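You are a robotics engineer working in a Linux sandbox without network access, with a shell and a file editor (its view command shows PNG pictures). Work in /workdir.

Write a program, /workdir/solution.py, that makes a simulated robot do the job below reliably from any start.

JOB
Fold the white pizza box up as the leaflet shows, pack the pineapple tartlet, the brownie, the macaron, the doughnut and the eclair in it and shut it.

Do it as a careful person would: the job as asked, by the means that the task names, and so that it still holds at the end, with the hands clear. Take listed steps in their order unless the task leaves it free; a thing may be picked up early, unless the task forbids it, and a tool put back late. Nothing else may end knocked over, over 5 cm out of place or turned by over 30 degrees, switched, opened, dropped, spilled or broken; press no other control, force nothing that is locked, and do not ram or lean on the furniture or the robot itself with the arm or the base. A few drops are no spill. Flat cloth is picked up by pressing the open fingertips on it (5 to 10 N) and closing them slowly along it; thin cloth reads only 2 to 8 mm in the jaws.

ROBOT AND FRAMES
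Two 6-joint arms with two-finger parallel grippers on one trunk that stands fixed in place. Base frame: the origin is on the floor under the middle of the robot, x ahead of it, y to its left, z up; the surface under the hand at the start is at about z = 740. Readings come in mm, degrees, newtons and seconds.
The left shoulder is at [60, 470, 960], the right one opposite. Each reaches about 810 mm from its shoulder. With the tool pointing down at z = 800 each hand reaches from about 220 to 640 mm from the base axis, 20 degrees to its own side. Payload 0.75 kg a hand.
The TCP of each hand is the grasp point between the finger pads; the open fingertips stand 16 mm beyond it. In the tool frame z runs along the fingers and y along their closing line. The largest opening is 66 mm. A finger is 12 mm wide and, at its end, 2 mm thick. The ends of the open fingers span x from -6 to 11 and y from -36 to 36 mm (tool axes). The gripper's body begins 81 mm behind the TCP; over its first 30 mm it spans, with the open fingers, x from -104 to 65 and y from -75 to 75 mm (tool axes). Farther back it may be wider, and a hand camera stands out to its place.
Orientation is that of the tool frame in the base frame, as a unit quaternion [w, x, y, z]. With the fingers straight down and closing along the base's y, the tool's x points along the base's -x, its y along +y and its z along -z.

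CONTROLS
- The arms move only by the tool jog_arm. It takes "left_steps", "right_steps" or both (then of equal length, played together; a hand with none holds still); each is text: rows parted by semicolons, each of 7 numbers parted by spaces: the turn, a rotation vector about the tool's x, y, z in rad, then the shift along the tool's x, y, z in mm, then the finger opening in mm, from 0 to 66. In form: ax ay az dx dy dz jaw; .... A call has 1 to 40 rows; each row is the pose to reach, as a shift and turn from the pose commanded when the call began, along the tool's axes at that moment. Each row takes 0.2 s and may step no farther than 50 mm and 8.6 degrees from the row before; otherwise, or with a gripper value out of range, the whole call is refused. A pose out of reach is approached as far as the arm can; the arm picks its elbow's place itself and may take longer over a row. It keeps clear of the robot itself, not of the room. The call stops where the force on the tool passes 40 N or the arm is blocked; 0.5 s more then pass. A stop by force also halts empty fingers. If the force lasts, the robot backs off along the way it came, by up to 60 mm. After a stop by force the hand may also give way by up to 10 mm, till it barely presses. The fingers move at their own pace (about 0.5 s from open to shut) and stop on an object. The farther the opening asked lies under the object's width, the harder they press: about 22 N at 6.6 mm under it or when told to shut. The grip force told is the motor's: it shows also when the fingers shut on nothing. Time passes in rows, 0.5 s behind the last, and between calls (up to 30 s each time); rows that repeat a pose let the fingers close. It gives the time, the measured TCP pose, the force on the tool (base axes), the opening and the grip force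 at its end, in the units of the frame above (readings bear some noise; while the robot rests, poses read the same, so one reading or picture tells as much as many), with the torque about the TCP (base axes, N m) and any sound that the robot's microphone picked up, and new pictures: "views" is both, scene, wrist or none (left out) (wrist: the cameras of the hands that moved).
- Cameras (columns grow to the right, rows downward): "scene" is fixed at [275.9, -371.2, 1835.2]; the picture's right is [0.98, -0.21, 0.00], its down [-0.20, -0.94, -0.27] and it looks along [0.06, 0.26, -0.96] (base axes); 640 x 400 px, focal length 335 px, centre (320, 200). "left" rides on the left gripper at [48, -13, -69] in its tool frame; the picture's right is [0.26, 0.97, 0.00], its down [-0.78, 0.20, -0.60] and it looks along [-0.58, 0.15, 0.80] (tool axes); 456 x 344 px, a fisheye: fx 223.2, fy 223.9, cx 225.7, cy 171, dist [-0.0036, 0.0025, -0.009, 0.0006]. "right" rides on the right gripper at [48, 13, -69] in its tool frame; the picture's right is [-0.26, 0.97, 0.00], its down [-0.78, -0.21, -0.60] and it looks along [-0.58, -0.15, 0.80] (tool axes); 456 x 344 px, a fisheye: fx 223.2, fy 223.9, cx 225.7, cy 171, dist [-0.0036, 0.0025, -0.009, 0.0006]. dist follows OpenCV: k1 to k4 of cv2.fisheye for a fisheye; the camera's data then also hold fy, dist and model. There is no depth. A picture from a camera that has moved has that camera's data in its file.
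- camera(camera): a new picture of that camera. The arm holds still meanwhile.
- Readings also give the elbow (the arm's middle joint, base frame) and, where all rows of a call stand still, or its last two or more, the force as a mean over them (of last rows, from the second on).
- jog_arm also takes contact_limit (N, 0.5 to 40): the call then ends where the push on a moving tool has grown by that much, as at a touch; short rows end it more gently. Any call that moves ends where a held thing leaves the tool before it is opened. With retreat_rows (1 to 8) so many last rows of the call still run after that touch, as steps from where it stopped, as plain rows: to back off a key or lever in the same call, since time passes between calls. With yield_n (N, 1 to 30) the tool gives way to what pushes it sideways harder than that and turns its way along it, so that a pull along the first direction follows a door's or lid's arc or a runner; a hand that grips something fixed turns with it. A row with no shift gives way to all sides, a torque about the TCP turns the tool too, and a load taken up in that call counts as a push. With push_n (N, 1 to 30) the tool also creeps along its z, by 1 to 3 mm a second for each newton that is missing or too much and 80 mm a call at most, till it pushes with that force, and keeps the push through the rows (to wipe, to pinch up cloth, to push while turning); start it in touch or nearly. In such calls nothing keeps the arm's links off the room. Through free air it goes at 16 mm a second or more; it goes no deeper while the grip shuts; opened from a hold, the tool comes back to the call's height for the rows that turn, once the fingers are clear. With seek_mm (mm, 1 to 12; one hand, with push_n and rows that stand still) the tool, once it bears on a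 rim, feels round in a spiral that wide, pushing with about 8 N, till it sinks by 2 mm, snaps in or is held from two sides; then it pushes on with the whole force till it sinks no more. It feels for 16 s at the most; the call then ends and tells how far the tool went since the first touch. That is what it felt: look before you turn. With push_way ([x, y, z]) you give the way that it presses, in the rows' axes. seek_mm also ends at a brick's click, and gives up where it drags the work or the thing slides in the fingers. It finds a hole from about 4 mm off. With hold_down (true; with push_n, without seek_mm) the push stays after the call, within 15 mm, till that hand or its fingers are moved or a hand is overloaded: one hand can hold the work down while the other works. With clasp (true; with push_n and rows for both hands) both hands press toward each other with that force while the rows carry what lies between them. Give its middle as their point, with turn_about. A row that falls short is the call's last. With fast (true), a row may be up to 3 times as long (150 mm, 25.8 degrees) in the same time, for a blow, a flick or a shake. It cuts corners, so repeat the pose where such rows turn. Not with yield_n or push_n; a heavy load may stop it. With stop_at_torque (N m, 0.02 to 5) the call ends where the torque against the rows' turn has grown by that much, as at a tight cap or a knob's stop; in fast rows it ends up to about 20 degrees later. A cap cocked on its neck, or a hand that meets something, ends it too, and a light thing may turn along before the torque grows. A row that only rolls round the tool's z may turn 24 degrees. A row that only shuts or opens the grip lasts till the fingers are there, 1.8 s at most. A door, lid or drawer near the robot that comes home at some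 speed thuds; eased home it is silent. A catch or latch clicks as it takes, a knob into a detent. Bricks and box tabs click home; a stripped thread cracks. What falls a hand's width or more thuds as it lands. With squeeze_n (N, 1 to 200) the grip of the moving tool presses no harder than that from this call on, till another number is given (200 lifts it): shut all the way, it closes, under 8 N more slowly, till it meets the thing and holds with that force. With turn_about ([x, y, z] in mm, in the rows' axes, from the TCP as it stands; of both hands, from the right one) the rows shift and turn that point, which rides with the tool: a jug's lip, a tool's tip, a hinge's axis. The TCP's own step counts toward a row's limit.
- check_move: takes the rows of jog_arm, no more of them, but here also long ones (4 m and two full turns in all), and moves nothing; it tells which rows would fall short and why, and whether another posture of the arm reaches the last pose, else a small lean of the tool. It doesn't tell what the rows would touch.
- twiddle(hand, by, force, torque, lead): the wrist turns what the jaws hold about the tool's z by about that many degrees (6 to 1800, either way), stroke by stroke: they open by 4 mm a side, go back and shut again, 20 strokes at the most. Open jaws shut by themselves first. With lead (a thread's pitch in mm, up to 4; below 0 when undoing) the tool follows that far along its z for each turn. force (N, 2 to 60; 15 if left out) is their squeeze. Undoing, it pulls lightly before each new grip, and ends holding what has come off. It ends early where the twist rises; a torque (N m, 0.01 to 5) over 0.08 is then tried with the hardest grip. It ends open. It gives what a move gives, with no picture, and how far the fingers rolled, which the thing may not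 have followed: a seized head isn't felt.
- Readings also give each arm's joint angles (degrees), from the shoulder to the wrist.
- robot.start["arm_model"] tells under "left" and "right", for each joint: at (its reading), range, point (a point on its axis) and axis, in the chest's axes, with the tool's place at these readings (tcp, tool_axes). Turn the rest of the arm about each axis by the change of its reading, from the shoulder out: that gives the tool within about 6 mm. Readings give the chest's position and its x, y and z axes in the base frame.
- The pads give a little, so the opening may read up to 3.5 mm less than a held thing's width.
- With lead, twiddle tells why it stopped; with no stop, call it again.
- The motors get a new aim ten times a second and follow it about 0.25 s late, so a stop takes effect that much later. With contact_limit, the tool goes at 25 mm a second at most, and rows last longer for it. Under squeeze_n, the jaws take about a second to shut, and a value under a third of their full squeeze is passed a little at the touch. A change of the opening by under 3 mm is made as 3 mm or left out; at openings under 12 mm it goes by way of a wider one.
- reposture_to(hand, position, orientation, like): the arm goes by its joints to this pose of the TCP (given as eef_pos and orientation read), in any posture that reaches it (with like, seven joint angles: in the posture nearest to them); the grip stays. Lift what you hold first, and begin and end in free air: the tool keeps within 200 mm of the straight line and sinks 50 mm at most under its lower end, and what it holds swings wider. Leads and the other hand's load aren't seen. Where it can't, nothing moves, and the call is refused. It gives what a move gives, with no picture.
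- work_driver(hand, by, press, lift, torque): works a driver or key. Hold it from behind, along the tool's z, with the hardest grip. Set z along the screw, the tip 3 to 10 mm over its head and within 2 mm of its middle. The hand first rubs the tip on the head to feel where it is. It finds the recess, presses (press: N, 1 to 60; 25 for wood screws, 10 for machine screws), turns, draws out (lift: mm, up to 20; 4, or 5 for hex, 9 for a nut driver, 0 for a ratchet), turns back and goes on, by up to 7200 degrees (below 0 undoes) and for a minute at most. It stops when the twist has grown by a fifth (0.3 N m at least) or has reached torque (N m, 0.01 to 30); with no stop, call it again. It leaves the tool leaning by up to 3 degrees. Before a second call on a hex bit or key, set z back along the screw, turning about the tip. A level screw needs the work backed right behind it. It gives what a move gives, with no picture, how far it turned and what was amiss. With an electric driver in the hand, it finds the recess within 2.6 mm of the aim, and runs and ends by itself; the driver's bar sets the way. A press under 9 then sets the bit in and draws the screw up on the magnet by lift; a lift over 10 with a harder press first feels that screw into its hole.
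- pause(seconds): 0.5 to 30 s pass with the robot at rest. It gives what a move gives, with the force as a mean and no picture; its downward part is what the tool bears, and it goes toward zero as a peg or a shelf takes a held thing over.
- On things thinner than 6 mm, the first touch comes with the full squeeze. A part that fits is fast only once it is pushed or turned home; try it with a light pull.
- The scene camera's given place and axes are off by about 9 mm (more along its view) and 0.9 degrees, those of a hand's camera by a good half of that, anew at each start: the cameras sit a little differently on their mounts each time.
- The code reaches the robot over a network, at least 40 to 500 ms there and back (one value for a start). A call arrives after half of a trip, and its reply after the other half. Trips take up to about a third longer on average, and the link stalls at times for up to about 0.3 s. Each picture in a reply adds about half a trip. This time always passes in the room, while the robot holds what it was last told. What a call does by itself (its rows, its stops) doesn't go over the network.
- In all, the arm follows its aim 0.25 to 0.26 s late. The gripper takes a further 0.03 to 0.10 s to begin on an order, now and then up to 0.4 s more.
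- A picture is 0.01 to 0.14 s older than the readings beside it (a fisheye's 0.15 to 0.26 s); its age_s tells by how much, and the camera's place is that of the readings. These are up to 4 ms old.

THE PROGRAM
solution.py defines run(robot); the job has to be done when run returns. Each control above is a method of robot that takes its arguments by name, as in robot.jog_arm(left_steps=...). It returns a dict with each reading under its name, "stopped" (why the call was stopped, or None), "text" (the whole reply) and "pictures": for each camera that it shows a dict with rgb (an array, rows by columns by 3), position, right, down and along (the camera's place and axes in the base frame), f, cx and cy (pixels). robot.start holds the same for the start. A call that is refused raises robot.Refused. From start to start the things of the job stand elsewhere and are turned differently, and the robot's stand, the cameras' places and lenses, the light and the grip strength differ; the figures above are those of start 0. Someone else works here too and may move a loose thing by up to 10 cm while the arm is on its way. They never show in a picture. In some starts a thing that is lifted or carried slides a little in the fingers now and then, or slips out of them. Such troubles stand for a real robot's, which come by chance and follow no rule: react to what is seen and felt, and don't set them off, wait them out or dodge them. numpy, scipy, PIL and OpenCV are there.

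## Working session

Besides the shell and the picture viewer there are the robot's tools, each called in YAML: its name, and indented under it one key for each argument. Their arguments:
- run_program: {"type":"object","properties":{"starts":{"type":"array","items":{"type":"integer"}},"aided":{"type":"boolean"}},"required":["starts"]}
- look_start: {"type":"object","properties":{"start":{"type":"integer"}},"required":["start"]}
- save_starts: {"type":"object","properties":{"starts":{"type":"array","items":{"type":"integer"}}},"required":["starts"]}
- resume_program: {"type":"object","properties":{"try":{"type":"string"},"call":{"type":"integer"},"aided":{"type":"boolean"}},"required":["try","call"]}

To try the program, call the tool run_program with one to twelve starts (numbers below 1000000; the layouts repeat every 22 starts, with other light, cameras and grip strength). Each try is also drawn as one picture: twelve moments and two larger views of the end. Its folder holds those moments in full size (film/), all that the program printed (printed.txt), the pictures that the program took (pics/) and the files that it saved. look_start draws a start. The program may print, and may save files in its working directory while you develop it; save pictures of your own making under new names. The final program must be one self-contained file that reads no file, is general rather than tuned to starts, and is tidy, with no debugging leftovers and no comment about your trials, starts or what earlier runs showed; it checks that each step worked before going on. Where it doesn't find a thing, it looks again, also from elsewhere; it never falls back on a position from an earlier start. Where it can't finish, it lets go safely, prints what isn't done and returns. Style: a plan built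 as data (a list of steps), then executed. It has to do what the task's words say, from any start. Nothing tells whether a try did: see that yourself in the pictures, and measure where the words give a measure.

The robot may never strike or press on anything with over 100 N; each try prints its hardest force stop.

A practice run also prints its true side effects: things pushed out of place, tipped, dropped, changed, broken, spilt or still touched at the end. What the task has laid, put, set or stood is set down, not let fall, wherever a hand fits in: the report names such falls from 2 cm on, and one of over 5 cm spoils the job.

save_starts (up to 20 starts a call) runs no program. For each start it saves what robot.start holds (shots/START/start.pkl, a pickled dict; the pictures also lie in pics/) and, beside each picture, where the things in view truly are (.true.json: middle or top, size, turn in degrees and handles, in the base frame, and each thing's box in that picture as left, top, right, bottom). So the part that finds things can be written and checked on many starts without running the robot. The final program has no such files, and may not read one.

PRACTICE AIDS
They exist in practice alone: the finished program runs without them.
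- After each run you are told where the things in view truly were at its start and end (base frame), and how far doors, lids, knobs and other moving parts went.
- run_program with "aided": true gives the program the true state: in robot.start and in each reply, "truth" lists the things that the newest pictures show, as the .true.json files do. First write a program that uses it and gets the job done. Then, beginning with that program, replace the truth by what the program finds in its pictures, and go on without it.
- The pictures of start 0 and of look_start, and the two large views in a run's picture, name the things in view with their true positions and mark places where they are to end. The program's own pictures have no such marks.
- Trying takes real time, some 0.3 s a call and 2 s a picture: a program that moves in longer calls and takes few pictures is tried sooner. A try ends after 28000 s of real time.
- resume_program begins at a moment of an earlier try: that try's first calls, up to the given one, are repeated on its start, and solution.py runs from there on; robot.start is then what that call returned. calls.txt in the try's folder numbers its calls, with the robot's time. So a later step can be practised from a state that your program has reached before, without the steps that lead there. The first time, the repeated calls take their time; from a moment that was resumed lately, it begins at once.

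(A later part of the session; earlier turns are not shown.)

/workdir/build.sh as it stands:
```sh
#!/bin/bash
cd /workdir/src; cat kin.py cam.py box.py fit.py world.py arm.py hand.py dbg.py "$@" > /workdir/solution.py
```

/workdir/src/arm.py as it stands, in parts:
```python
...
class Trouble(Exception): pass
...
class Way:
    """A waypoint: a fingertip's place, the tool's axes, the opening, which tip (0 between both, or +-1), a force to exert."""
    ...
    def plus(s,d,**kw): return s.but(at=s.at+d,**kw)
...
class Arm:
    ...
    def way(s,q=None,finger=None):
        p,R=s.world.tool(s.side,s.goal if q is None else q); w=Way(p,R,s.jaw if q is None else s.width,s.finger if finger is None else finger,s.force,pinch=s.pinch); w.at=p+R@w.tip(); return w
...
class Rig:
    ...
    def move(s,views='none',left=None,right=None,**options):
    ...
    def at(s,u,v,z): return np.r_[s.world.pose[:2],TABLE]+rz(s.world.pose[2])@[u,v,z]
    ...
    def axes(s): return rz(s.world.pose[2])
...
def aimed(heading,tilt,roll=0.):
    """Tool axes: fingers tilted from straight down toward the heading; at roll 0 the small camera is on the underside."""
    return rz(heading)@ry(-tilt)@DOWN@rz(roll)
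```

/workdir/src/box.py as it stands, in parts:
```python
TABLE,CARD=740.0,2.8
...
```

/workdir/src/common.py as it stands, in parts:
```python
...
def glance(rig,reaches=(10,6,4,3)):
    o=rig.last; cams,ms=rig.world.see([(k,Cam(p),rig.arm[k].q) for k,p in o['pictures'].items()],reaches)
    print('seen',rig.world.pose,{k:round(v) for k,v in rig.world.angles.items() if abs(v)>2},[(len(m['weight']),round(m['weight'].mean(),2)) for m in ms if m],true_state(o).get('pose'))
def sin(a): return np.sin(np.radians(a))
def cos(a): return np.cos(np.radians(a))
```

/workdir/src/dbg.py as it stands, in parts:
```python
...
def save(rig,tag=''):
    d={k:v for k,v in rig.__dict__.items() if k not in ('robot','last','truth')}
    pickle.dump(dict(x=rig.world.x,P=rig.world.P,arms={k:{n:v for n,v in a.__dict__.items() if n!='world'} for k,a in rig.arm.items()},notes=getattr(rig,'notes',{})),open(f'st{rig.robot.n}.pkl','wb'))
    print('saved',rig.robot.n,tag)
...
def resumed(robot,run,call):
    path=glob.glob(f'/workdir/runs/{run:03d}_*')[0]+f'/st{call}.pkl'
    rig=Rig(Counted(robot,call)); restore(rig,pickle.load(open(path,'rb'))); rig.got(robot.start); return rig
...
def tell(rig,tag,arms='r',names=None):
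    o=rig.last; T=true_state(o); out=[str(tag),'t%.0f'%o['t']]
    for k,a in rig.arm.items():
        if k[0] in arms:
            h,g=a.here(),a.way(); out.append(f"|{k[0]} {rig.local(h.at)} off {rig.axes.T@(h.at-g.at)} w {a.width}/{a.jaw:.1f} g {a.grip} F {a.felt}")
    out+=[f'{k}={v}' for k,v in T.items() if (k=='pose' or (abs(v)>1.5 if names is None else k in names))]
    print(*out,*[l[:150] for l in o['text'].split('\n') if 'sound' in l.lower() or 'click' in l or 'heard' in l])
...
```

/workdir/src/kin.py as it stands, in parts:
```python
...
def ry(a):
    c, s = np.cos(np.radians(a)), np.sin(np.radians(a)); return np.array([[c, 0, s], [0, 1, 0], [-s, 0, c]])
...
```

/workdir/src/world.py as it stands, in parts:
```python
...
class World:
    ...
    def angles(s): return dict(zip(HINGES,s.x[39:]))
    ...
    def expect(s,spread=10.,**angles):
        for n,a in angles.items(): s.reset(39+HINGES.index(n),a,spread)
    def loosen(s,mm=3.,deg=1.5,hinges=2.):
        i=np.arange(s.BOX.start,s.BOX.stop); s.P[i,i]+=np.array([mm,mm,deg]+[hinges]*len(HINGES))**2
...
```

```bash
cd /workdir && head -c 2000 $(ls -d runs/* | tail -1)/printed.txt
```

```text
seen [ 449.3 -106.8   -3.1] {'sideN': 72} [(76, np.float64(0.78))] [445.0, -102.0, 741.0, -3.0, 0]
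held t153 |l [-1.2 70.7  2.3] off [-1.2  0.7 -1.5] w 0.0/0.0 g 25.5 F [10.1 -8.9 23.5] |r [-128.3  -60.3   38.1] off [-1.4 -0.3 -0.4] w 48.3/50.0 g 0.0 F [-0.7 -1.1  4.3] pose=[445.0, -102.0, 741.0, -3.0, 0] sideN=72.0
want 145 t157 |l [-1.  70.7  2.2] off [-1.   0.7 -1.6] w 0.0/0.0 g 25.2 F [ 7.7 -7.6 22.1] |r [-70.8 -60.1  29.6] off [-0.5 -0.1  3.8] w 49.0/50.0 g 1.4 F [-14.7 -10.3  11.4] pose=[445.0, -102.0, 741.0, -3.0, 0] bearN=-8.6 sideN=139.5 fearN=-8.6
off t159 |r [-129.3  -58.8   39.6] off [-0.2  1.2  1.8] w 48.3/50.0 g 0.0 F [ 8.7  8.2 -5.3] pose=[445.0, -102.0, 741.0, -3.0, 0] sideN=76.4
saved 55 
later t163 |r [-130.2  -59.4   39.7] off [-1.1  0.6  2. ] w 48.3/50.0 g 0.1 F [ 7.2  6.6 -5. ] pose=[445.0, -102.0, 741.0, -3.0, 0] sideN=76.4
want 160 t166 |l [-0.8 71.2  2.2] off [-0.8  1.2 -1.6] w 0.0/0.0 g 25.8 F [ 3.9 -3.8 21.5] |r [-68.5 -59.7  25.1] off [-3.2  0.3  8.2] w 49.7/50.0 g 3.8 F [-17.2 -11.5  22. ] pose=[446.0, -102.0, 741.0, -3.0, 0] bearN=-22.6 sideN=145.8 fearN=-22.7
off t168 |r [-118.1  -59.4   40.8] off [3.8 0.6 0.7] w 48.3/50.0 g 0.1 F [10.6  8.8 -6.3] pose=[446.0, -102.0, 741.0, -3.0, 0] sideN=81.1 bearN=-10.5 fearN=-10.5
saved 58 
later t172 |r [-118.8  -59.3   41.4] off [3.1 0.7 1.3] w 48.3/50.0 g 0.0 F [ 8.3  6.8 -5.4] pose=[446.0, -102.0, 741.0, -3.0, 0] sideN=81.0 bearN=-10.5 fearN=-10.5
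STOP stopped in row 17 (right hand): the force on the tool passed its limit at 40 N (the readings are from after the stop); the commanded pose is now the measured one
Traceback (most recent call last):
  File "solution.py", line 526, in run
    rig.move(right=[push(x,P=min((x-th)*.2,3)) for x in np.r_[np.arange(th,top,6),top]]); tell(rig,'
```

```bash
cd /workdir
cat > src/fold.py <<'EOF'
WALL=51.2
def sprung(angle): return max(0.,.6*angle-8.5)
def raise_side(rig,name,side='right',v=-40):
    W,arm=rig.world,rig.arm[side]; s=1 if name=='sideF' else -1
    def pin(lean,jaw,inward=0.,down=22.,**kw):
        return Way(rig.at(s*(101.6-inset),v,CARD+1.8*max(0,sin(lean))),rig.axes@ry(-s*lean)@aimed(0,0,-90),jaw,s,rig.axes@[-s*inward,0,-down],**kw)
    for stroke in range(8):
        angle=W.angles[name]; inset=10. if angle<15 else 5.; wide=min(66,inset+WALL*cos(angle)+10)
        rig.move(**{side:pin(-3,wide,down=0).plus([0,0,20],rest=2,free=stroke==0)},views='wrist'); glance(rig)
        angle=W.angles[name]; span=inset+WALL*cos(angle)
        if angle>64: break
        rig.move(**{side:[pin(-3,wide,down=0).plus([0,0,5]),pin(-3,wide,down=0,speed=25),pin(-3,wide)]})
        path=[pin(-3,span-1,6,pinch=True,rest=3)] if angle<32 else [pin(-3,span,4),pin(0,14,4,speed=20),pin(2,4,4,pinch=True,rest=2)]
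        rig.move(**{side:path},squeeze_n=12 if angle<15 else 200); tell(rig,'pinch')
        leans=np.r_[-2.5,-2,-1.5,-.5,1:23:2.5] if angle<3 else np.linspace(2,50,13)
        for part in np.array_split(leans,2):
            rig.move(**{side:[pin(x,arm.width-1,11,pinch=True) for x in part]}); tell(rig,part[-1])
        held=arm.width; top=leans[-1]+np.degrees(np.arccos(np.clip((held-inset)/WALL,0,1)))*.8+6
        rest=sprung(top); wide=min(66,inset+WALL*cos(rest)+12)
        rig.move(**{side:[pin(leans[-1],min(66,held+20)),pin(leans[-1]*.6,wide,down=8),pin(5,wide,down=0).plus([0,0,4])]},squeeze_n=200); tell(rig,'open %.0f'%rest)
        W.loosen(8,1.5,0); W.expect(6,**{name:rest})
    else: raise Trouble('a side wall would not stay up')
    rig.move(**{side:arm.way().plus([0,0,60])})
EOF
cat > src/e14.py <<'EOF'
def run(robot):
    rig=resumed(robot,30,8); W=rig.world
    rig.move(left=Way([380,150,860],aimed(-45,5),66,free=True))
    raise_side(rig,'sideN'); save(rig,'N')
    raise_side(rig,'sideF',v=-60); save(rig,'F')
EOF
./build.sh common.py fold.py e14.py; python -c "import solution"
```

```text
(no output)
```

resume_program:
  try: "030_start10"
  call: 8
  aided: true

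```text
start 10: the program crashed; ended at 65 s after 16 calls; force stops 1, the hardest at 40 N; side effects: none; picture: runs/033_start10/film.png
truly, at the start (base frame, mm): white pizza box middle [426.0, -47.0, 741.0], turned 176.0 degrees; pineapple tartlet middle [353.0, 271.0, 756.0], turned -76.0 degrees; white pizza box inside top [426.0, -49.0, 743.0], turned 176.0 degrees; brownie middle [329.0, 370.0, 755.0], turned -64.0 degrees; macaron middle [433.0, 284.0, 756.0], turned -76.0 degrees; doughnut middle [508.0, 310.0, 754.0], turned -76.0 degrees; eclair middle [449.0, 397.0, 755.0], turned -68.0 degrees; white pizza box right side middle [299.0, -37.0, 741.0], turned to 0.0 degrees (shut 90.0, open 0.0); white pizza box right front ear middle [310.0, 95.0, 741.0], turned to -0.0 degrees (shut 90.0, open 0.0); white pizza box front wall middle [436.0, 85.0, 741.0], turned to -0.0 degrees (shut 90.0, open 0.0); white pizza box wall top middle [439.0, 113.0, 741.0], turned to -0.0 degrees (shut 90.0, open 0.0); white pizza box right back ear middle [289.0, -169.0, 741.0], turned to 0.0 degrees (shut 90.0, open 0.0); white pizza box inner wall middle [441.0, 142.0, 741.0], turned to 0.0 degrees (shut 90.0, open 0.0); baking tray middle [417.0, 338.0, 746.0], turned -76.0 degrees; white pizza box back wall middle [416.0, -179.0, 741.0], turned to -0.0 degrees (shut 90.0, open 0.0); white pizza box left side middle [553.0, -57.0, 741.0], turned to 0.0 degrees (shut 90.0, open 0.0)
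truly, at the end (base frame, mm): white pizza box middle [428.0, -97.0, 741.0], turned 179.0 degrees; pineapple tartlet middle [353.0, 271.0, 756.0], turned -76.0 degrees; white pizza box inside top [428.0, -98.0, 743.0], turned 179.0 degrees; brownie middle [329.0, 370.0, 755.0], turned -64.0 degrees; macaron middle [433.0, 284.0, 756.0], turned -76.0 degrees; doughnut middle [508.0, 310.0, 754.0], turned -76.0 degrees; eclair middle [449.0, 397.0, 755.0], turned -68.0 degrees; white pizza box right side middle [308.0, -94.0, 759.0], turned to 43.1 degrees (shut 90.0, open 0.0); white pizza box right back ear middle [305.0, -225.0, 759.0], turned to 0.1 degrees (shut 90.0, open 0.0); white pizza box back wall middle [425.0, -229.0, 742.0], turned to 0.2 degrees (shut 90.0, open 0.0); white pizza box inner wall middle [433.0, 93.0, 743.0], turned to -0.0 degrees (shut 90.0, open 0.0); white pizza box right front ear middle [311.0, 39.0, 759.0], turned to 0.1 degrees (shut 90.0, open 0.0); white pizza box wall top middle [432.0, 64.0, 742.0], turned to 0.4 degrees (shut 90.0, open 0.0); white pizza box front wall middle [431.0, 35.0, 742.0], turned to 0.9 degrees (shut 90.0, open 0.0); white pizza box right lid wing middle [304.0, -357.0, 742.0], turned to 0.1 degrees (shut 90.0, open 0.0); baking tray middle [417.0, 338.0, 746.0], turned -76.0 degrees
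truly, parts that move: white pizza box right side turns from 90 (shut) to 0 (open) degrees: 0 at the start, 0 to 59.9 on the way, 43.1 at the end; white pizza box right front ear turns from 90 (shut) to 0 (open) degrees: -0 at the start, -0 to 0.1 on the way, 0.1 at the end; white pizza box front wall turns from 90 (shut) to 0 (open) degrees: -0 at the start, -0 to 0.9 on the way, 0.9 at the end; white pizza box wall top turns from 90 (shut) to 0 (open) degrees: -0 at the start, -0 to 0.5 on the way, 0.4 at the end; white pizza box right back ear turns from 90 (shut) to 0 (open) degrees: 0 at the start, 0 to 0.1 on the way, 0.1 at the end; white pizza box inner wall turns from 90 (shut) to 0 (open) degrees: 0 at the start, 0 to 0 on the way, -0 at the end; white pizza box back wall turns from 90 (shut) to 0 (open) degrees: -0 at the start, -0 to 0.2 on the way, 0.2 at the end; white pizza box left side turns from 90 (shut) to 0 (open) degrees: 0 at the start, 0 to 0 on the way, 0 at the end
seen [421.9 -96.2  -0.6] {} [(72, np.float64(0.82))] [416.0, -94.0, 742.0, 0.0, 0]
pinch t35 |r [-94.6 -42.4   2.4] off [-3.  -2.4 -0.4] w 59.1/60.2 g 9.3 F [-13.8  -9.1  24.9] pose=[413.0, -94.0, 741.0, 0.0, 0]
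6.0 t38 |r [-87.1 -43.8   2.4] off [ 4.5 -3.8 -0.6] w 58.4/58.1 g 9.9 F [-10.9  -5.4  18.9] pose=[422.0, -95.0, 741.0, 0.0, 0] sideN=10.1
21.0 t40 |r [-87.2 -43.7   2.6] off [ 4.4 -3.7 -0.8] w 57.0/57.4 g 9.7 F [-10.6  -5.2  17.3] pose=[422.0, -95.0, 741.0, 0.0, 0] sideN=27.5
open 19 t44 |r [-92.2 -39.5   9.2] off [-0.6  0.5  2.2] w 64.4/66.0 g 0.1 F [ 8.8 10.6 -6.5] pose=[418.0, -95.0, 741.0, 0.0, 0] sideN=7.6
seen [423.6 -97.6  -0.8] {'sideN': 7} [(55, np.float64(0.83))] [418.0, -95.0, 741.0, 0.0, 0]
pinch t51 |r [-99.  -40.5   2.6] off [-2.4 -0.5 -0.2] w 52.8/54.8 g 9.9 F [-11.7  -6.9  21.3] pose=[416.0, -95.0, 741.0, 0.0, 0] sideN=7.6
26.0 t53 |r [-92.9 -42.4   2.8] off [ 3.7 -2.4 -0.8] w 51.1/51.8 g 9.2 F [-16.2  -7.3  20.2] pose=[423.0, -97.0, 741.0, -1.0, 0] sideN=38.5
50.0 t55 |r [-92.9 -44.1   3.7] off [ 3.7 -4.1 -0.5] w 46.9/50.1 g 9.7 F [-15.7  -5.9  18. ] pose=[427.0, -98.0, 741.0, -1.0, 0] sideN=59.9
open 42 t59 |r [-95.5 -39.7   8.6] off [1.1 0.3 1.7] w 56.7/55.1 g 0.2 F [ 9.2 10.  -6.1] pose=[425.0, -98.0, 741.0, -1.0, 0] sideN=25.0
seen [ 431.3 -100.9   -1.2] {'sideN': 26} [(65, np.float64(0.78))] [425.0, -98.0, 741.0, -1.0, 0]
STOP stopped in row 2 (right hand): the force on the tool passed its limit at 40 N (the readings are from after the stop); the commanded pose is now the measured one
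Traceback (most recent call last):
  File "solution.py", line 540, in run
    raise_side(rig,'sideN'); save(rig,'N')
    ~~~~~~~~~~^^^^^^^^^^^^^
  File "solution.py", line 527, in raise_side
    rig.move(**{side:path},squeeze_n=12 if angle<15 else 200); tell(rig,'pinch')
    ~~~~~~~~^^^^^^^^^^^^^^^^^^^^^^^^^^^^^^^^^^^^^^^^^^^^^^^^^
  File "solution.py", line 383, in move
    raise Stopped(o['stopped'] or 'a row fell short')
<run_path>.Stopped: stopped in row 2 (right hand): the force on the tool passed its limit at 40 N (the readings are from after the stop); the commanded pose is now the measured one
```

```bash
cd /workdir && cut -c1-170 $(ls -d runs/* | tail -1)/printed.txt | head -n 32
```

```text
seen [421.9 -96.2  -0.6] {} [(72, np.float64(0.82))] [416.0, -94.0, 742.0, 0.0, 0]
pinch t35 |r [-94.6 -42.4   2.4] off [-3.  -2.4 -0.4] w 59.1/60.2 g 9.3 F [-13.8  -9.1  24.9] pose=[413.0, -94.0, 741.0, 0.0, 0]
6.0 t38 |r [-87.1 -43.8   2.4] off [ 4.5 -3.8 -0.6] w 58.4/58.1 g 9.9 F [-10.9  -5.4  18.9] pose=[422.0, -95.0, 741.0, 0.0, 0] sideN=10.1
21.0 t40 |r [-87.2 -43.7   2.6] off [ 4.4 -3.7 -0.8] w 57.0/57.4 g 9.7 F [-10.6  -5.2  17.3] pose=[422.0, -95.0, 741.0, 0.0, 0] sideN=27.5
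open 19 t44 |r [-92.2 -39.5   9.2] off [-0.6  0.5  2.2] w 64.4/66.0 g 0.1 F [ 8.8 10.6 -6.5] pose=[418.0, -95.0, 741.0, 0.0, 0] sideN=7.6
seen [423.6 -97.6  -0.8] {'sideN': 7} [(55, np.float64(0.83))] [418.0, -95.0, 741.0, 0.0, 0]
pinch t51 |r [-99.  -40.5   2.6] off [-2.4 -0.5 -0.2] w 52.8/54.8 g 9.9 F [-11.7  -6.9  21.3] pose=[416.0, -95.0, 741.0, 0.0, 0] sideN=7.6
26.0 t53 |r [-92.9 -42.4   2.8] off [ 3.7 -2.4 -0.8] w 51.1/51.8 g 9.2 F [-16.2  -7.3  20.2] pose=[423.0, -97.0, 741.0, -1.0, 0] sideN=38.5
50.0 t55 |r [-92.9 -44.1   3.7] off [ 3.7 -4.1 -0.5] w 46.9/50.1 g 9.7 F [-15.7  -5.9  18. ] pose=[427.0, -98.0, 741.0, -1.0, 0] sideN=59.9
open 42 t59 |r [-95.5 -39.7   8.6] off [1.1 0.3 1.7] w 56.7/55.1 g 0.2 F [ 9.2 10.  -6.1] pose=[425.0, -98.0, 741.0, -1.0, 0] sideN=25.0
seen [ 431.3 -100.9   -1.2] {'sideN': 26} [(65, np.float64(0.78))] [425.0, -98.0, 741.0, -1.0, 0]
STOP stopped in row 2 (right hand): the force on the tool passed its limit at 40 N (the readings are from after the stop); the commanded pose is now the measured one
Traceback (most recent call last):
  File "solution.py", line 540, in run
    raise_side(rig,'sideN'); save(rig,'N')
    ~~~~~~~~~~^^^^^^^^^^^^^
  File "solution.py", line 527, in raise_side
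    rig.move(**{side:path},squeeze_n=12 if angle<15 else 200); tell(rig,'pinch')
    ~~~~~~~~^^^^^^^^^^^^^^^^^^^^^^^^^^^^^^^^^^^^^^^^^^^^^^^^^
  File "solution.py", line 383, in move
    raise Stopped(o['stopped'] or 'a row fell short')
<run_path>.Stopped: stopped in row 2 (right hand): the force on the tool passed its limit at 40 N (the readings are from after the stop); the commanded pose is now the me
```

```bash
cd /workdir && ls && ls src && wc -l src/*.py && cat build.sh
```

```text
build.sh
dev.py
pics
runs
shots
solution.py
src
start0
v
arm.py
arm0.py
box.py
cam.py
common.py
dbg.py
e1.py
e10.py
e11.py
e12.py
e13.py
e14.py
e2.py
e3.py
e4.py
e5.py
e6.py
e7.py
e8.py
e9.py
fit.py
fold.py
hand.py
kin.py
world.py
  103 src/arm.py
   41 src/arm0.py
   29 src/box.py
   25 src/cam.py
   18 src/common.py
   64 src/dbg.py
   42 src/e1.py
   23 src/e10.py
   22 src/e11.py
   23 src/e12.py
    2 src/e13.py
    5 src/e14.py
   31 src/e2.py
   17 src/e3.py
   21 src/e4.py
   17 src/e5.py
   29 src/e6.py
    8 src/e7.py
   13 src/e8.py
   54 src/e9.py
  119 src/fit.py
   23 src/fold.py
   34 src/hand.py
   53 src/kin.py
   68 src/world.py
  884 total
#!/bin/bash
cd /workdir/src; cat kin.py cam.py box.py fit.py world.py arm.py hand.py dbg.py "$@" > /workdir/solution.py
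```

```bash
cd /workdir && cat src/kin.py src/cam.py src/box.py src/arm.py
```

```text
import numpy as np
from scipy.spatial.transform import Rotation as Rot

def rx(a):
    c, s = np.cos(np.radians(a)), np.sin(np.radians(a)); return np.array([[1, 0, 0], [0, c, -s], [0, s, c]])
def ry(a):
    c, s = np.cos(np.radians(a)), np.sin(np.radians(a)); return np.array([[c, 0, s], [0, 1, 0], [-s, 0, c]])
def rz(a):
    c, s = np.cos(np.radians(a)), np.sin(np.radians(a)); return np.array([[c, -s, 0], [s, c, 0], [0, 0, 1]])
def qmat(q): return Rot.from_quat([q[1],q[2],q[3],q[0]]).as_matrix()
def matq(R):
    q=Rot.from_matrix(R).as_quat(); return [float(q[3]),float(q[0]),float(q[1]),float(q[2])]
def rotvec(R): return Rot.from_matrix(R).as_rotvec()
def rotmat(w): return Rot.from_rotvec(w).as_matrix()
def unit(v):
    v=np.asarray(v,float); return v/np.linalg.norm(v)
DOWN=np.diag([-1.,1,-1])
FLANGE=np.array([[0,0,1.],[0,1,0],[-1,0,0]])
UPPER,FORE,HAND,CRANK=305.94,300.0,199.8,11.31
LIM=np.array([[-175,175],[-104,70],[2,178],[-175,175],[-105,126],[-175,175.]])
def shoulder(side): return np.array([60,470. if side=='left' else -470.,960])
def mirror(side): return np.array([-1,1,1,-1,1,-1.]) if side=='left' else np.ones(6)
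def fk(side,q,full=False):
    q=np.asarray(q)*mirror(side)
    S=shoulder(side); R1=rz(q[0])
    E=S+R1@ry(q[1]+CRANK)@[0,0,UPPER]
    R3=R1@ry(q[1]+q[2]-90); W=E+R3@[FORE,0,0]
    R4=R3@rx(q[3]); R5=R4@ry(q[4]); R=R5@rx(q[5])@FLANGE
    p=W+R[:,2]*HAND
    if full:
        ax=np.array([[0,0,1.],R1[:,1],R1[:,1],R3[:,0],R4[:,1],R5[:,0]])*mirror(side)[:,None]
        return p,R,np.array([S,S,E,W,W,W]),ax
    return p,R
def jac(side,q):
    p,R,pts,ax=fk(side,q,True)
    return np.vstack([np.cross(ax,p-pts).T,ax.T])
def ik(side,p,R,near=None):
    d=np.asarray(p)-R[:,2]*HAND-shoulder(side)
    q1=np.degrees(np.arctan2(d[1],d[0])); r=np.hypot(d[0],d[1]); D=np.hypot(r,d[2])
    c=(UPPER**2+D*D-FORE**2)/(2*UPPER*D)
    if abs(c)>=1: return None
    a=np.arctan2(r,d[2])-np.arccos(c)
    phi=np.degrees(np.arctan2(-(d[2]-UPPER*np.cos(a)),r-UPPER*np.sin(a)))
    q2=np.degrees(a)-CRANK; q3=phi+90-q2
    M=(rz(q1)@ry(phi)).T@R@FLANGE.T
    q5=np.degrees(np.arccos(np.clip(M[0,0],-1,1)))
    q4=np.degrees(np.arctan2(M[1,0],-M[2,0])); q6=np.degrees(np.arctan2(M[0,1],M[0,2]))
    q=np.array([q1,q2,q3,q4,q5,q6])*mirror(side)
    if near is not None:
        alt=q+[0,0,0,180,0,180]; alt[4]=-alt[4]
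        c=[x+360*np.round((near-x)/360) for x in (q,alt)]
        q=min(c,key=lambda x:np.abs(x-near).sum())
    return q
import cv2
class Cam:
    """A picture with its camera: R's columns are the picture's right, down and the view direction."""
    def __init__(s,d):
        s.rgb=d.get('rgb'); s.p=np.array(d['position'],float)
        U,_,V=np.linalg.svd(np.array([d['right'],d['down'],d['along']],float).T); s.R=U@V
        s.f=np.array([d['f'],d.get('fy',d['f'])]); s.c=np.array([d['cx'],d['cy']])
        s.fish=d.get('model')=='fisheye'; s.k=np.array(d.get('dist',[0,0,0,0]),float)
    def local(s,X):
        if not s.fish: return X[...,:2]/np.maximum(X[...,2:],1e-6)*s.f+s.c
        r=np.hypot(X[...,0],X[...,1])+1e-9; t=np.arctan2(r,X[...,2]); t2=np.minimum(t,1.3)**2
        td=t*(1+t2*(s.k[0]+t2*(s.k[1]+t2*(s.k[2]+t2*s.k[3]))))
        return X[...,:2]*(td/r)[...,None]*s.f+s.c
    def project(s,P): return s.local((np.asarray(P,float)-s.p)@s.R)
    def ray_local(s,uv):
        m=(np.asarray(uv,float)-s.c)/s.f
        if not s.fish:
            v=np.concatenate([m,np.ones_like(m[...,:1])],-1); return v/np.linalg.norm(v,axis=-1,keepdims=True)
        td=np.linalg.norm(m,axis=-1)+1e-9; t=td.copy()
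        for _ in range(5):
            t2=t*t; t=td/(1+t2*(s.k[0]+t2*(s.k[1]+t2*(s.k[2]+t2*s.k[3]))))
        return np.concatenate([m*(np.sin(t)/td)[...,None],np.cos(t)[...,None]],-1)
    def ray(s,uv): return s.ray_local(uv)@s.R.T
    def ground(s,uv,z):
        r=s.ray(uv); return s.p+r*((z-s.p[2])/r[...,2])[...,None]
TABLE,CARD=740.0,2.8
def _panels():
    P={}
    def add(name,parent,at,out,poly,free):
        out=np.array([*out,0.]); P[name]=dict(parent=parent,at=np.array([*at,0.]),out=out,axis=np.cross(out,[0,0,1.]),
              poly=np.array([[*p,0.] for p in poly]),free=free)
    add('base',None,(0,0),(0,1),[(-101.6,-106.6),(101.6,-106.6),(101.6,106.6),(-101.6,106.6)],[])
    add('front','base',(0,106.6),(0,1),[(-101.6,106.6),(101.6,106.6),(101.6,157.6),(-101.6,157.6)],[1,3])
    add('top','front',(0,157.6),(0,1),[(-98.5,157.6),(98.5,157.6),(98.5,164.4),(-98.5,164.4)],[])
    add('inner','top',(0,164.4),(0,1),[(-98.5,164.4),(98.5,164.4),(96.4,213.1),(-96.4,213.1)],[1,2,3])
    add('back','base',(0,-106.6),(0,-1),[(-101.6,-106.6),(101.6,-106.6),(101.6,-157.7),(-101.6,-157.7)],[1,3])
    add('lid','back',(0,-157.7),(0,-1),[(-97,-157.7),(97,-157.7),(97,-361.3),(-97,-361.3)],[])
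    add('lip','lid',(0,-361.3),(0,-1),[(-93,-361.3),(93,-361.3),(81,-405),(-81,-405)],[1,2,3])
    for n,s in (('N',-1),('F',1)):
        m=lambda pts:[(s*u,v) for u,v in pts]
        add('side'+n,'base',(s*101.6,0),(s,0),m([(101.6,-103.3),(101.6,103.3),(152.8,103.3),(152.8,-103.3)]),[2])
        add('fear'+n,'side'+n,(s*127.7,103.3),(0,1),m([(103.5,103.3),(150.9,103.3),(150.9,143),(141.6,162.9),(103.5,162.9)]),[1,2,3,4])
        add('bear'+n,'side'+n,(s*127.7,-103.3),(0,-1),m([(103.5,-103.3),(151.2,-103.3),(151.2,-141.5),(142,-161.2),(103.5,-161.2)]),[1,2,3,4])
        add('wing'+n,'lid',(s*97,-260),(s,0),m([(97,-355.5),(97,-162),(113,-171),(129,-188.5),(140.8,-212),(140.8,-338.5)]),[1,2,3,4,5])
    return P
PANELS=_panels()
HINGES=[n for n in PANELS if n!='base']
def frames(pose,angles):
    """Rotation and shift of each panel, from the flat blank's coordinates to the base frame."""
    F={'base':(rz(pose[2]),np.array([pose[0],pose[1],TABLE+CARD/2]))}
    for n in HINGES:
        p=PANELS[n]; R0,t0=F[p['parent']]; R=rotmat(p['axis']*np.radians(angles.get(n,0.)))
        F[n]=(R0@R,t0+R0@(p['at']-R@p['at']))
    return F
STIFF=np.array([2.7,4.6,4.6,1.8,6.,1.])
def gravity2(side,q):
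    p,R,pts,ax=fk(side,q,True)
    ms=[(0.8,pts[1]+(pts[2]-pts[1])*.68),(0.79,pts[2]+(pts[3]-pts[2])*.37),(0.42,pts[3]-(pts[3]-pts[2])*.17),(0.115,pts[3]+R[:,2]*47),(0.75,pts[3]+R[:,2]*110)]
    return sum(ax[1]@np.cross((c-pts[1])/1000,[0,0,-9.81*m]) for m,c in ms)
def play(side,q):
    g=gravity2(side,q)
    return np.array([0,.13+.16*g,.17,0,.08,0]),np.array([.13,.67+.06*g,.37,.14,.22,.17])
class Trouble(Exception): pass
class Stopped(Trouble): pass
class Way:
    """A waypoint: a fingertip's place, the tool's axes, the opening, which tip (0 between both, or +-1), a force to exert."""
    def __init__(s,at,R,jaw=0.,finger=0,force=(0,0,0),speed=120.,rest=0,free=False,pinch=False):
        s.pinch=pinch; s.at=np.array(at,float); s.R=R; s.jaw=jaw; s.finger=finger; s.force=np.array(force,float); s.speed=speed; s.rest=rest; s.free=free
    def but(s,**kw):
        w=Way(s.at,s.R); w.__dict__.update(s.__dict__); w.rest=0; w.free=False; w.__dict__.update({k:np.array(v,float) if k in ('at','force') else v for k,v in kw.items()}); return w
    def plus(s,d,**kw): return s.but(at=s.at+d,**kw)
    def tip(s): return np.array([3.,s.finger*(s.jaw/2+.5),15.6])
    def tcp(s): return s.at-s.R@s.tip()
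def blend(a,b,t):
    mix=lambda u,v:u+(v-u)*t
    return Way(mix(a.at,b.at),a.R@rotmat(rotvec(a.R.T@b.R)*t),mix(a.jaw,b.jaw),mix(a.finger,b.finger),mix(a.force,b.force),pinch=b.pinch)
class Arm:
    def __init__(s,side,world,o):
        s.side=side; s.world=world; s.read(o); s.cmd=s.q.copy(); s.aim=s.q.copy(); s.goal=s.q.copy(); s.dir=np.zeros(6); s.jaw=s.width; s.force=np.zeros(3); s.finger=0; s.pinch=False
    def read(s,o):
        s.width=o[s.side+'_width']; s.felt=np.array(o[s.side+'_ft_force']); s.grip=o[s.side+'_finger_force']
        s.q=joint_readings(s.side,o)
    def halt(s):
        s.cmd,s.aim,s.goal=s.q.copy(),s.q.copy(),s.q.copy(); s.force=np.zeros(3)
    def way(s,q=None,finger=None):
        p,R=s.world.tool(s.side,s.goal if q is None else q); w=Way(p,R,s.jaw if q is None else s.width,s.finger if finger is None else finger,s.force,pinch=s.pinch); w.at=p+R@w.tip(); return w
    def here(s,finger=None): return s.way(s.q,finger)
    def joints(s,w,near=None):
        q=s.world.solve(s.side,w.tcp(),w.R,near)
        if q is None or q[2]<27 or q[4]<12 or np.any(q<LIM[:,0]+2) or np.any(q>LIM[:,1]-2): raise Trouble(f'{s.side} hand cannot reach {np.round(w.at)} {q}')
        return q
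    def leg(s,a,qa,b,n):
        """n steps from a to b as (joints, joints with the force's share, opening)."""
        out=[]; q=qa; qb=s.joints(b) if b.free else None
        for k in range(1,n+1):
            w=blend(a,b,k/n); q=qa+(qb-qa)*k/n if b.free else s.joints(w,q)
            p,R=fk(s.side,q); wrench=np.r_[w.force/1000,np.cross(R@w.tip(),w.force)/1000]
            out.append((q,q+jac(s.side,q).T@wrench/STIFF,w.jaw,w.pinch))
        return out
    def count(s,a,qa,b):
        n=max(np.linalg.norm(b.at-a.at)/(b.speed*.2),np.degrees(np.linalg.norm(rotvec(a.R.T@b.R)))/6.5,np.linalg.norm(b.force-a.force)/2,abs(b.jaw-a.jaw)/25,1)
        n=int(np.ceil(n))
        while True:
            poses=[fk(s.side,q) for q in [qa]+[x[0] for x in s.leg(a,qa,b,n)]]
            worst=max(max(np.linalg.norm(p1-p0)/26,np.degrees(np.linalg.norm(rotvec(R0.T@R1)))/6.6) for (p0,R0),(p1,R1) in zip(poses,poses[1:]))
            if worst<=1: return n
            n=int(np.ceil(n*worst))
    def rows(s,steps):
        p0,R0=fk(s.side,s.cmd); out=[]; pl,Rl=p0,R0
        for goal,aim,jaw,pinch in steps:
            d=aim-s.aim; s.dir=np.where(np.abs(d)>0.02,np.sign(d),s.dir); s.aim,s.goal,s.jaw,s.pinch=aim,goal,jaw,pinch
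            middle,half=play(s.side,goal); want=aim-middle+half*s.dir; p,R=fk(s.side,want)
            over=max(np.linalg.norm(p-pl)/48,np.degrees(np.linalg.norm(rotvec(Rl.T@R)))/8.3,1)
            s.cmd=s.cmd+(want-s.cmd)/over; pl,Rl=fk(s.side,s.cmd)
            out.append([*rotvec(R0.T@Rl),*(R0.T@(pl-p0)),0. if pinch else min(max(jaw,0),66)])
        return '; '.join(' '.join('%.5f'%x for x in r) for r in out)
class Rig:
    def __init__(s,robot):
        s.robot=robot; s.world=World(); s.last=robot.start; s.arm={k:Arm(k,s.world,robot.start) for k in ('left','right')}
    def got(s,o):
        s.last=o
        for a in s.arm.values(): a.read(o)
        if o['stopped']: print('STOP',o['stopped'])
        return o
    def sync(s,side):
        a=s.arm[side]; p,R=fk(side,a.q); s.got(s.robot.reposture_to(hand=side,position=[float(x) for x in p],orientation=matq(R)))
        a.cmd=ik(side,p,R,a.q); a.aim=a.q.copy(); a.goal=a.q.copy()
    def move(s,views='none',left=None,right=None,**options):
        paths={k:v if isinstance(v,list) else [v] for k,v in (('left',left),('right',right)) if v is not None}
        steps={k:[] for k in paths}; now={k:(s.arm[k].way(),s.arm[k].goal) for k in paths}
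        for i in range(max(map(len,paths.values()))):
            nxt={k:v[i] if i<len(v) and v[i] is not None else now[k][0].but() for k,v in paths.items()}
            n=max(s.arm[k].count(*now[k],nxt[k]) for k in paths); rest=max(w.rest for w in nxt.values())
            for k in paths:
                leg=s.arm[k].leg(*now[k],nxt[k],n); steps[k]+=leg+leg[-1:]*rest; now[k]=(nxt[k],leg[-1][0])
        total=len(steps[k])
        for k in paths: s.arm[k].force=now[k][0].force; s.arm[k].finger=now[k][0].finger
        for i in range(0,total,40):
            rows={k+'_steps':s.arm[k].rows(v[i:i+40]) for k,v in steps.items()}
            o=s.got(s.robot.jog_arm(views=views if i+40>=total else 'none',**rows,**options))
            if o['stopped'] or 'out of reach' in o['text']:
                for k in paths: s.arm[k].halt()
                raise Stopped(o['stopped'] or 'a row fell short')
        return o
    def at(s,u,v,z): return np.r_[s.world.pose[:2],TABLE]+rz(s.world.pose[2])@[u,v,z]
    def local(s,p): return rz(-s.world.pose[2])@(p-np.r_[s.world.pose[:2],TABLE])
    @property
    def axes(s): return rz(s.world.pose[2])
    def shots(s,*names):
        out=[]
        for n in names:
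            o=s.robot.camera(camera=n); out.append((n,Cam(o['pictures'][n]),s.arm[n].q.copy() if n in s.arm else None))
            if 'truth' in o: s.truth=o['truth']
        return out
def aimed(heading,tilt,roll=0.):
    """Tool axes: fingers tilted from straight down toward the heading; at roll 0 the small camera is on the underside."""
    return rz(heading)@ry(-tilt)@DOWN@rz(roll)
```

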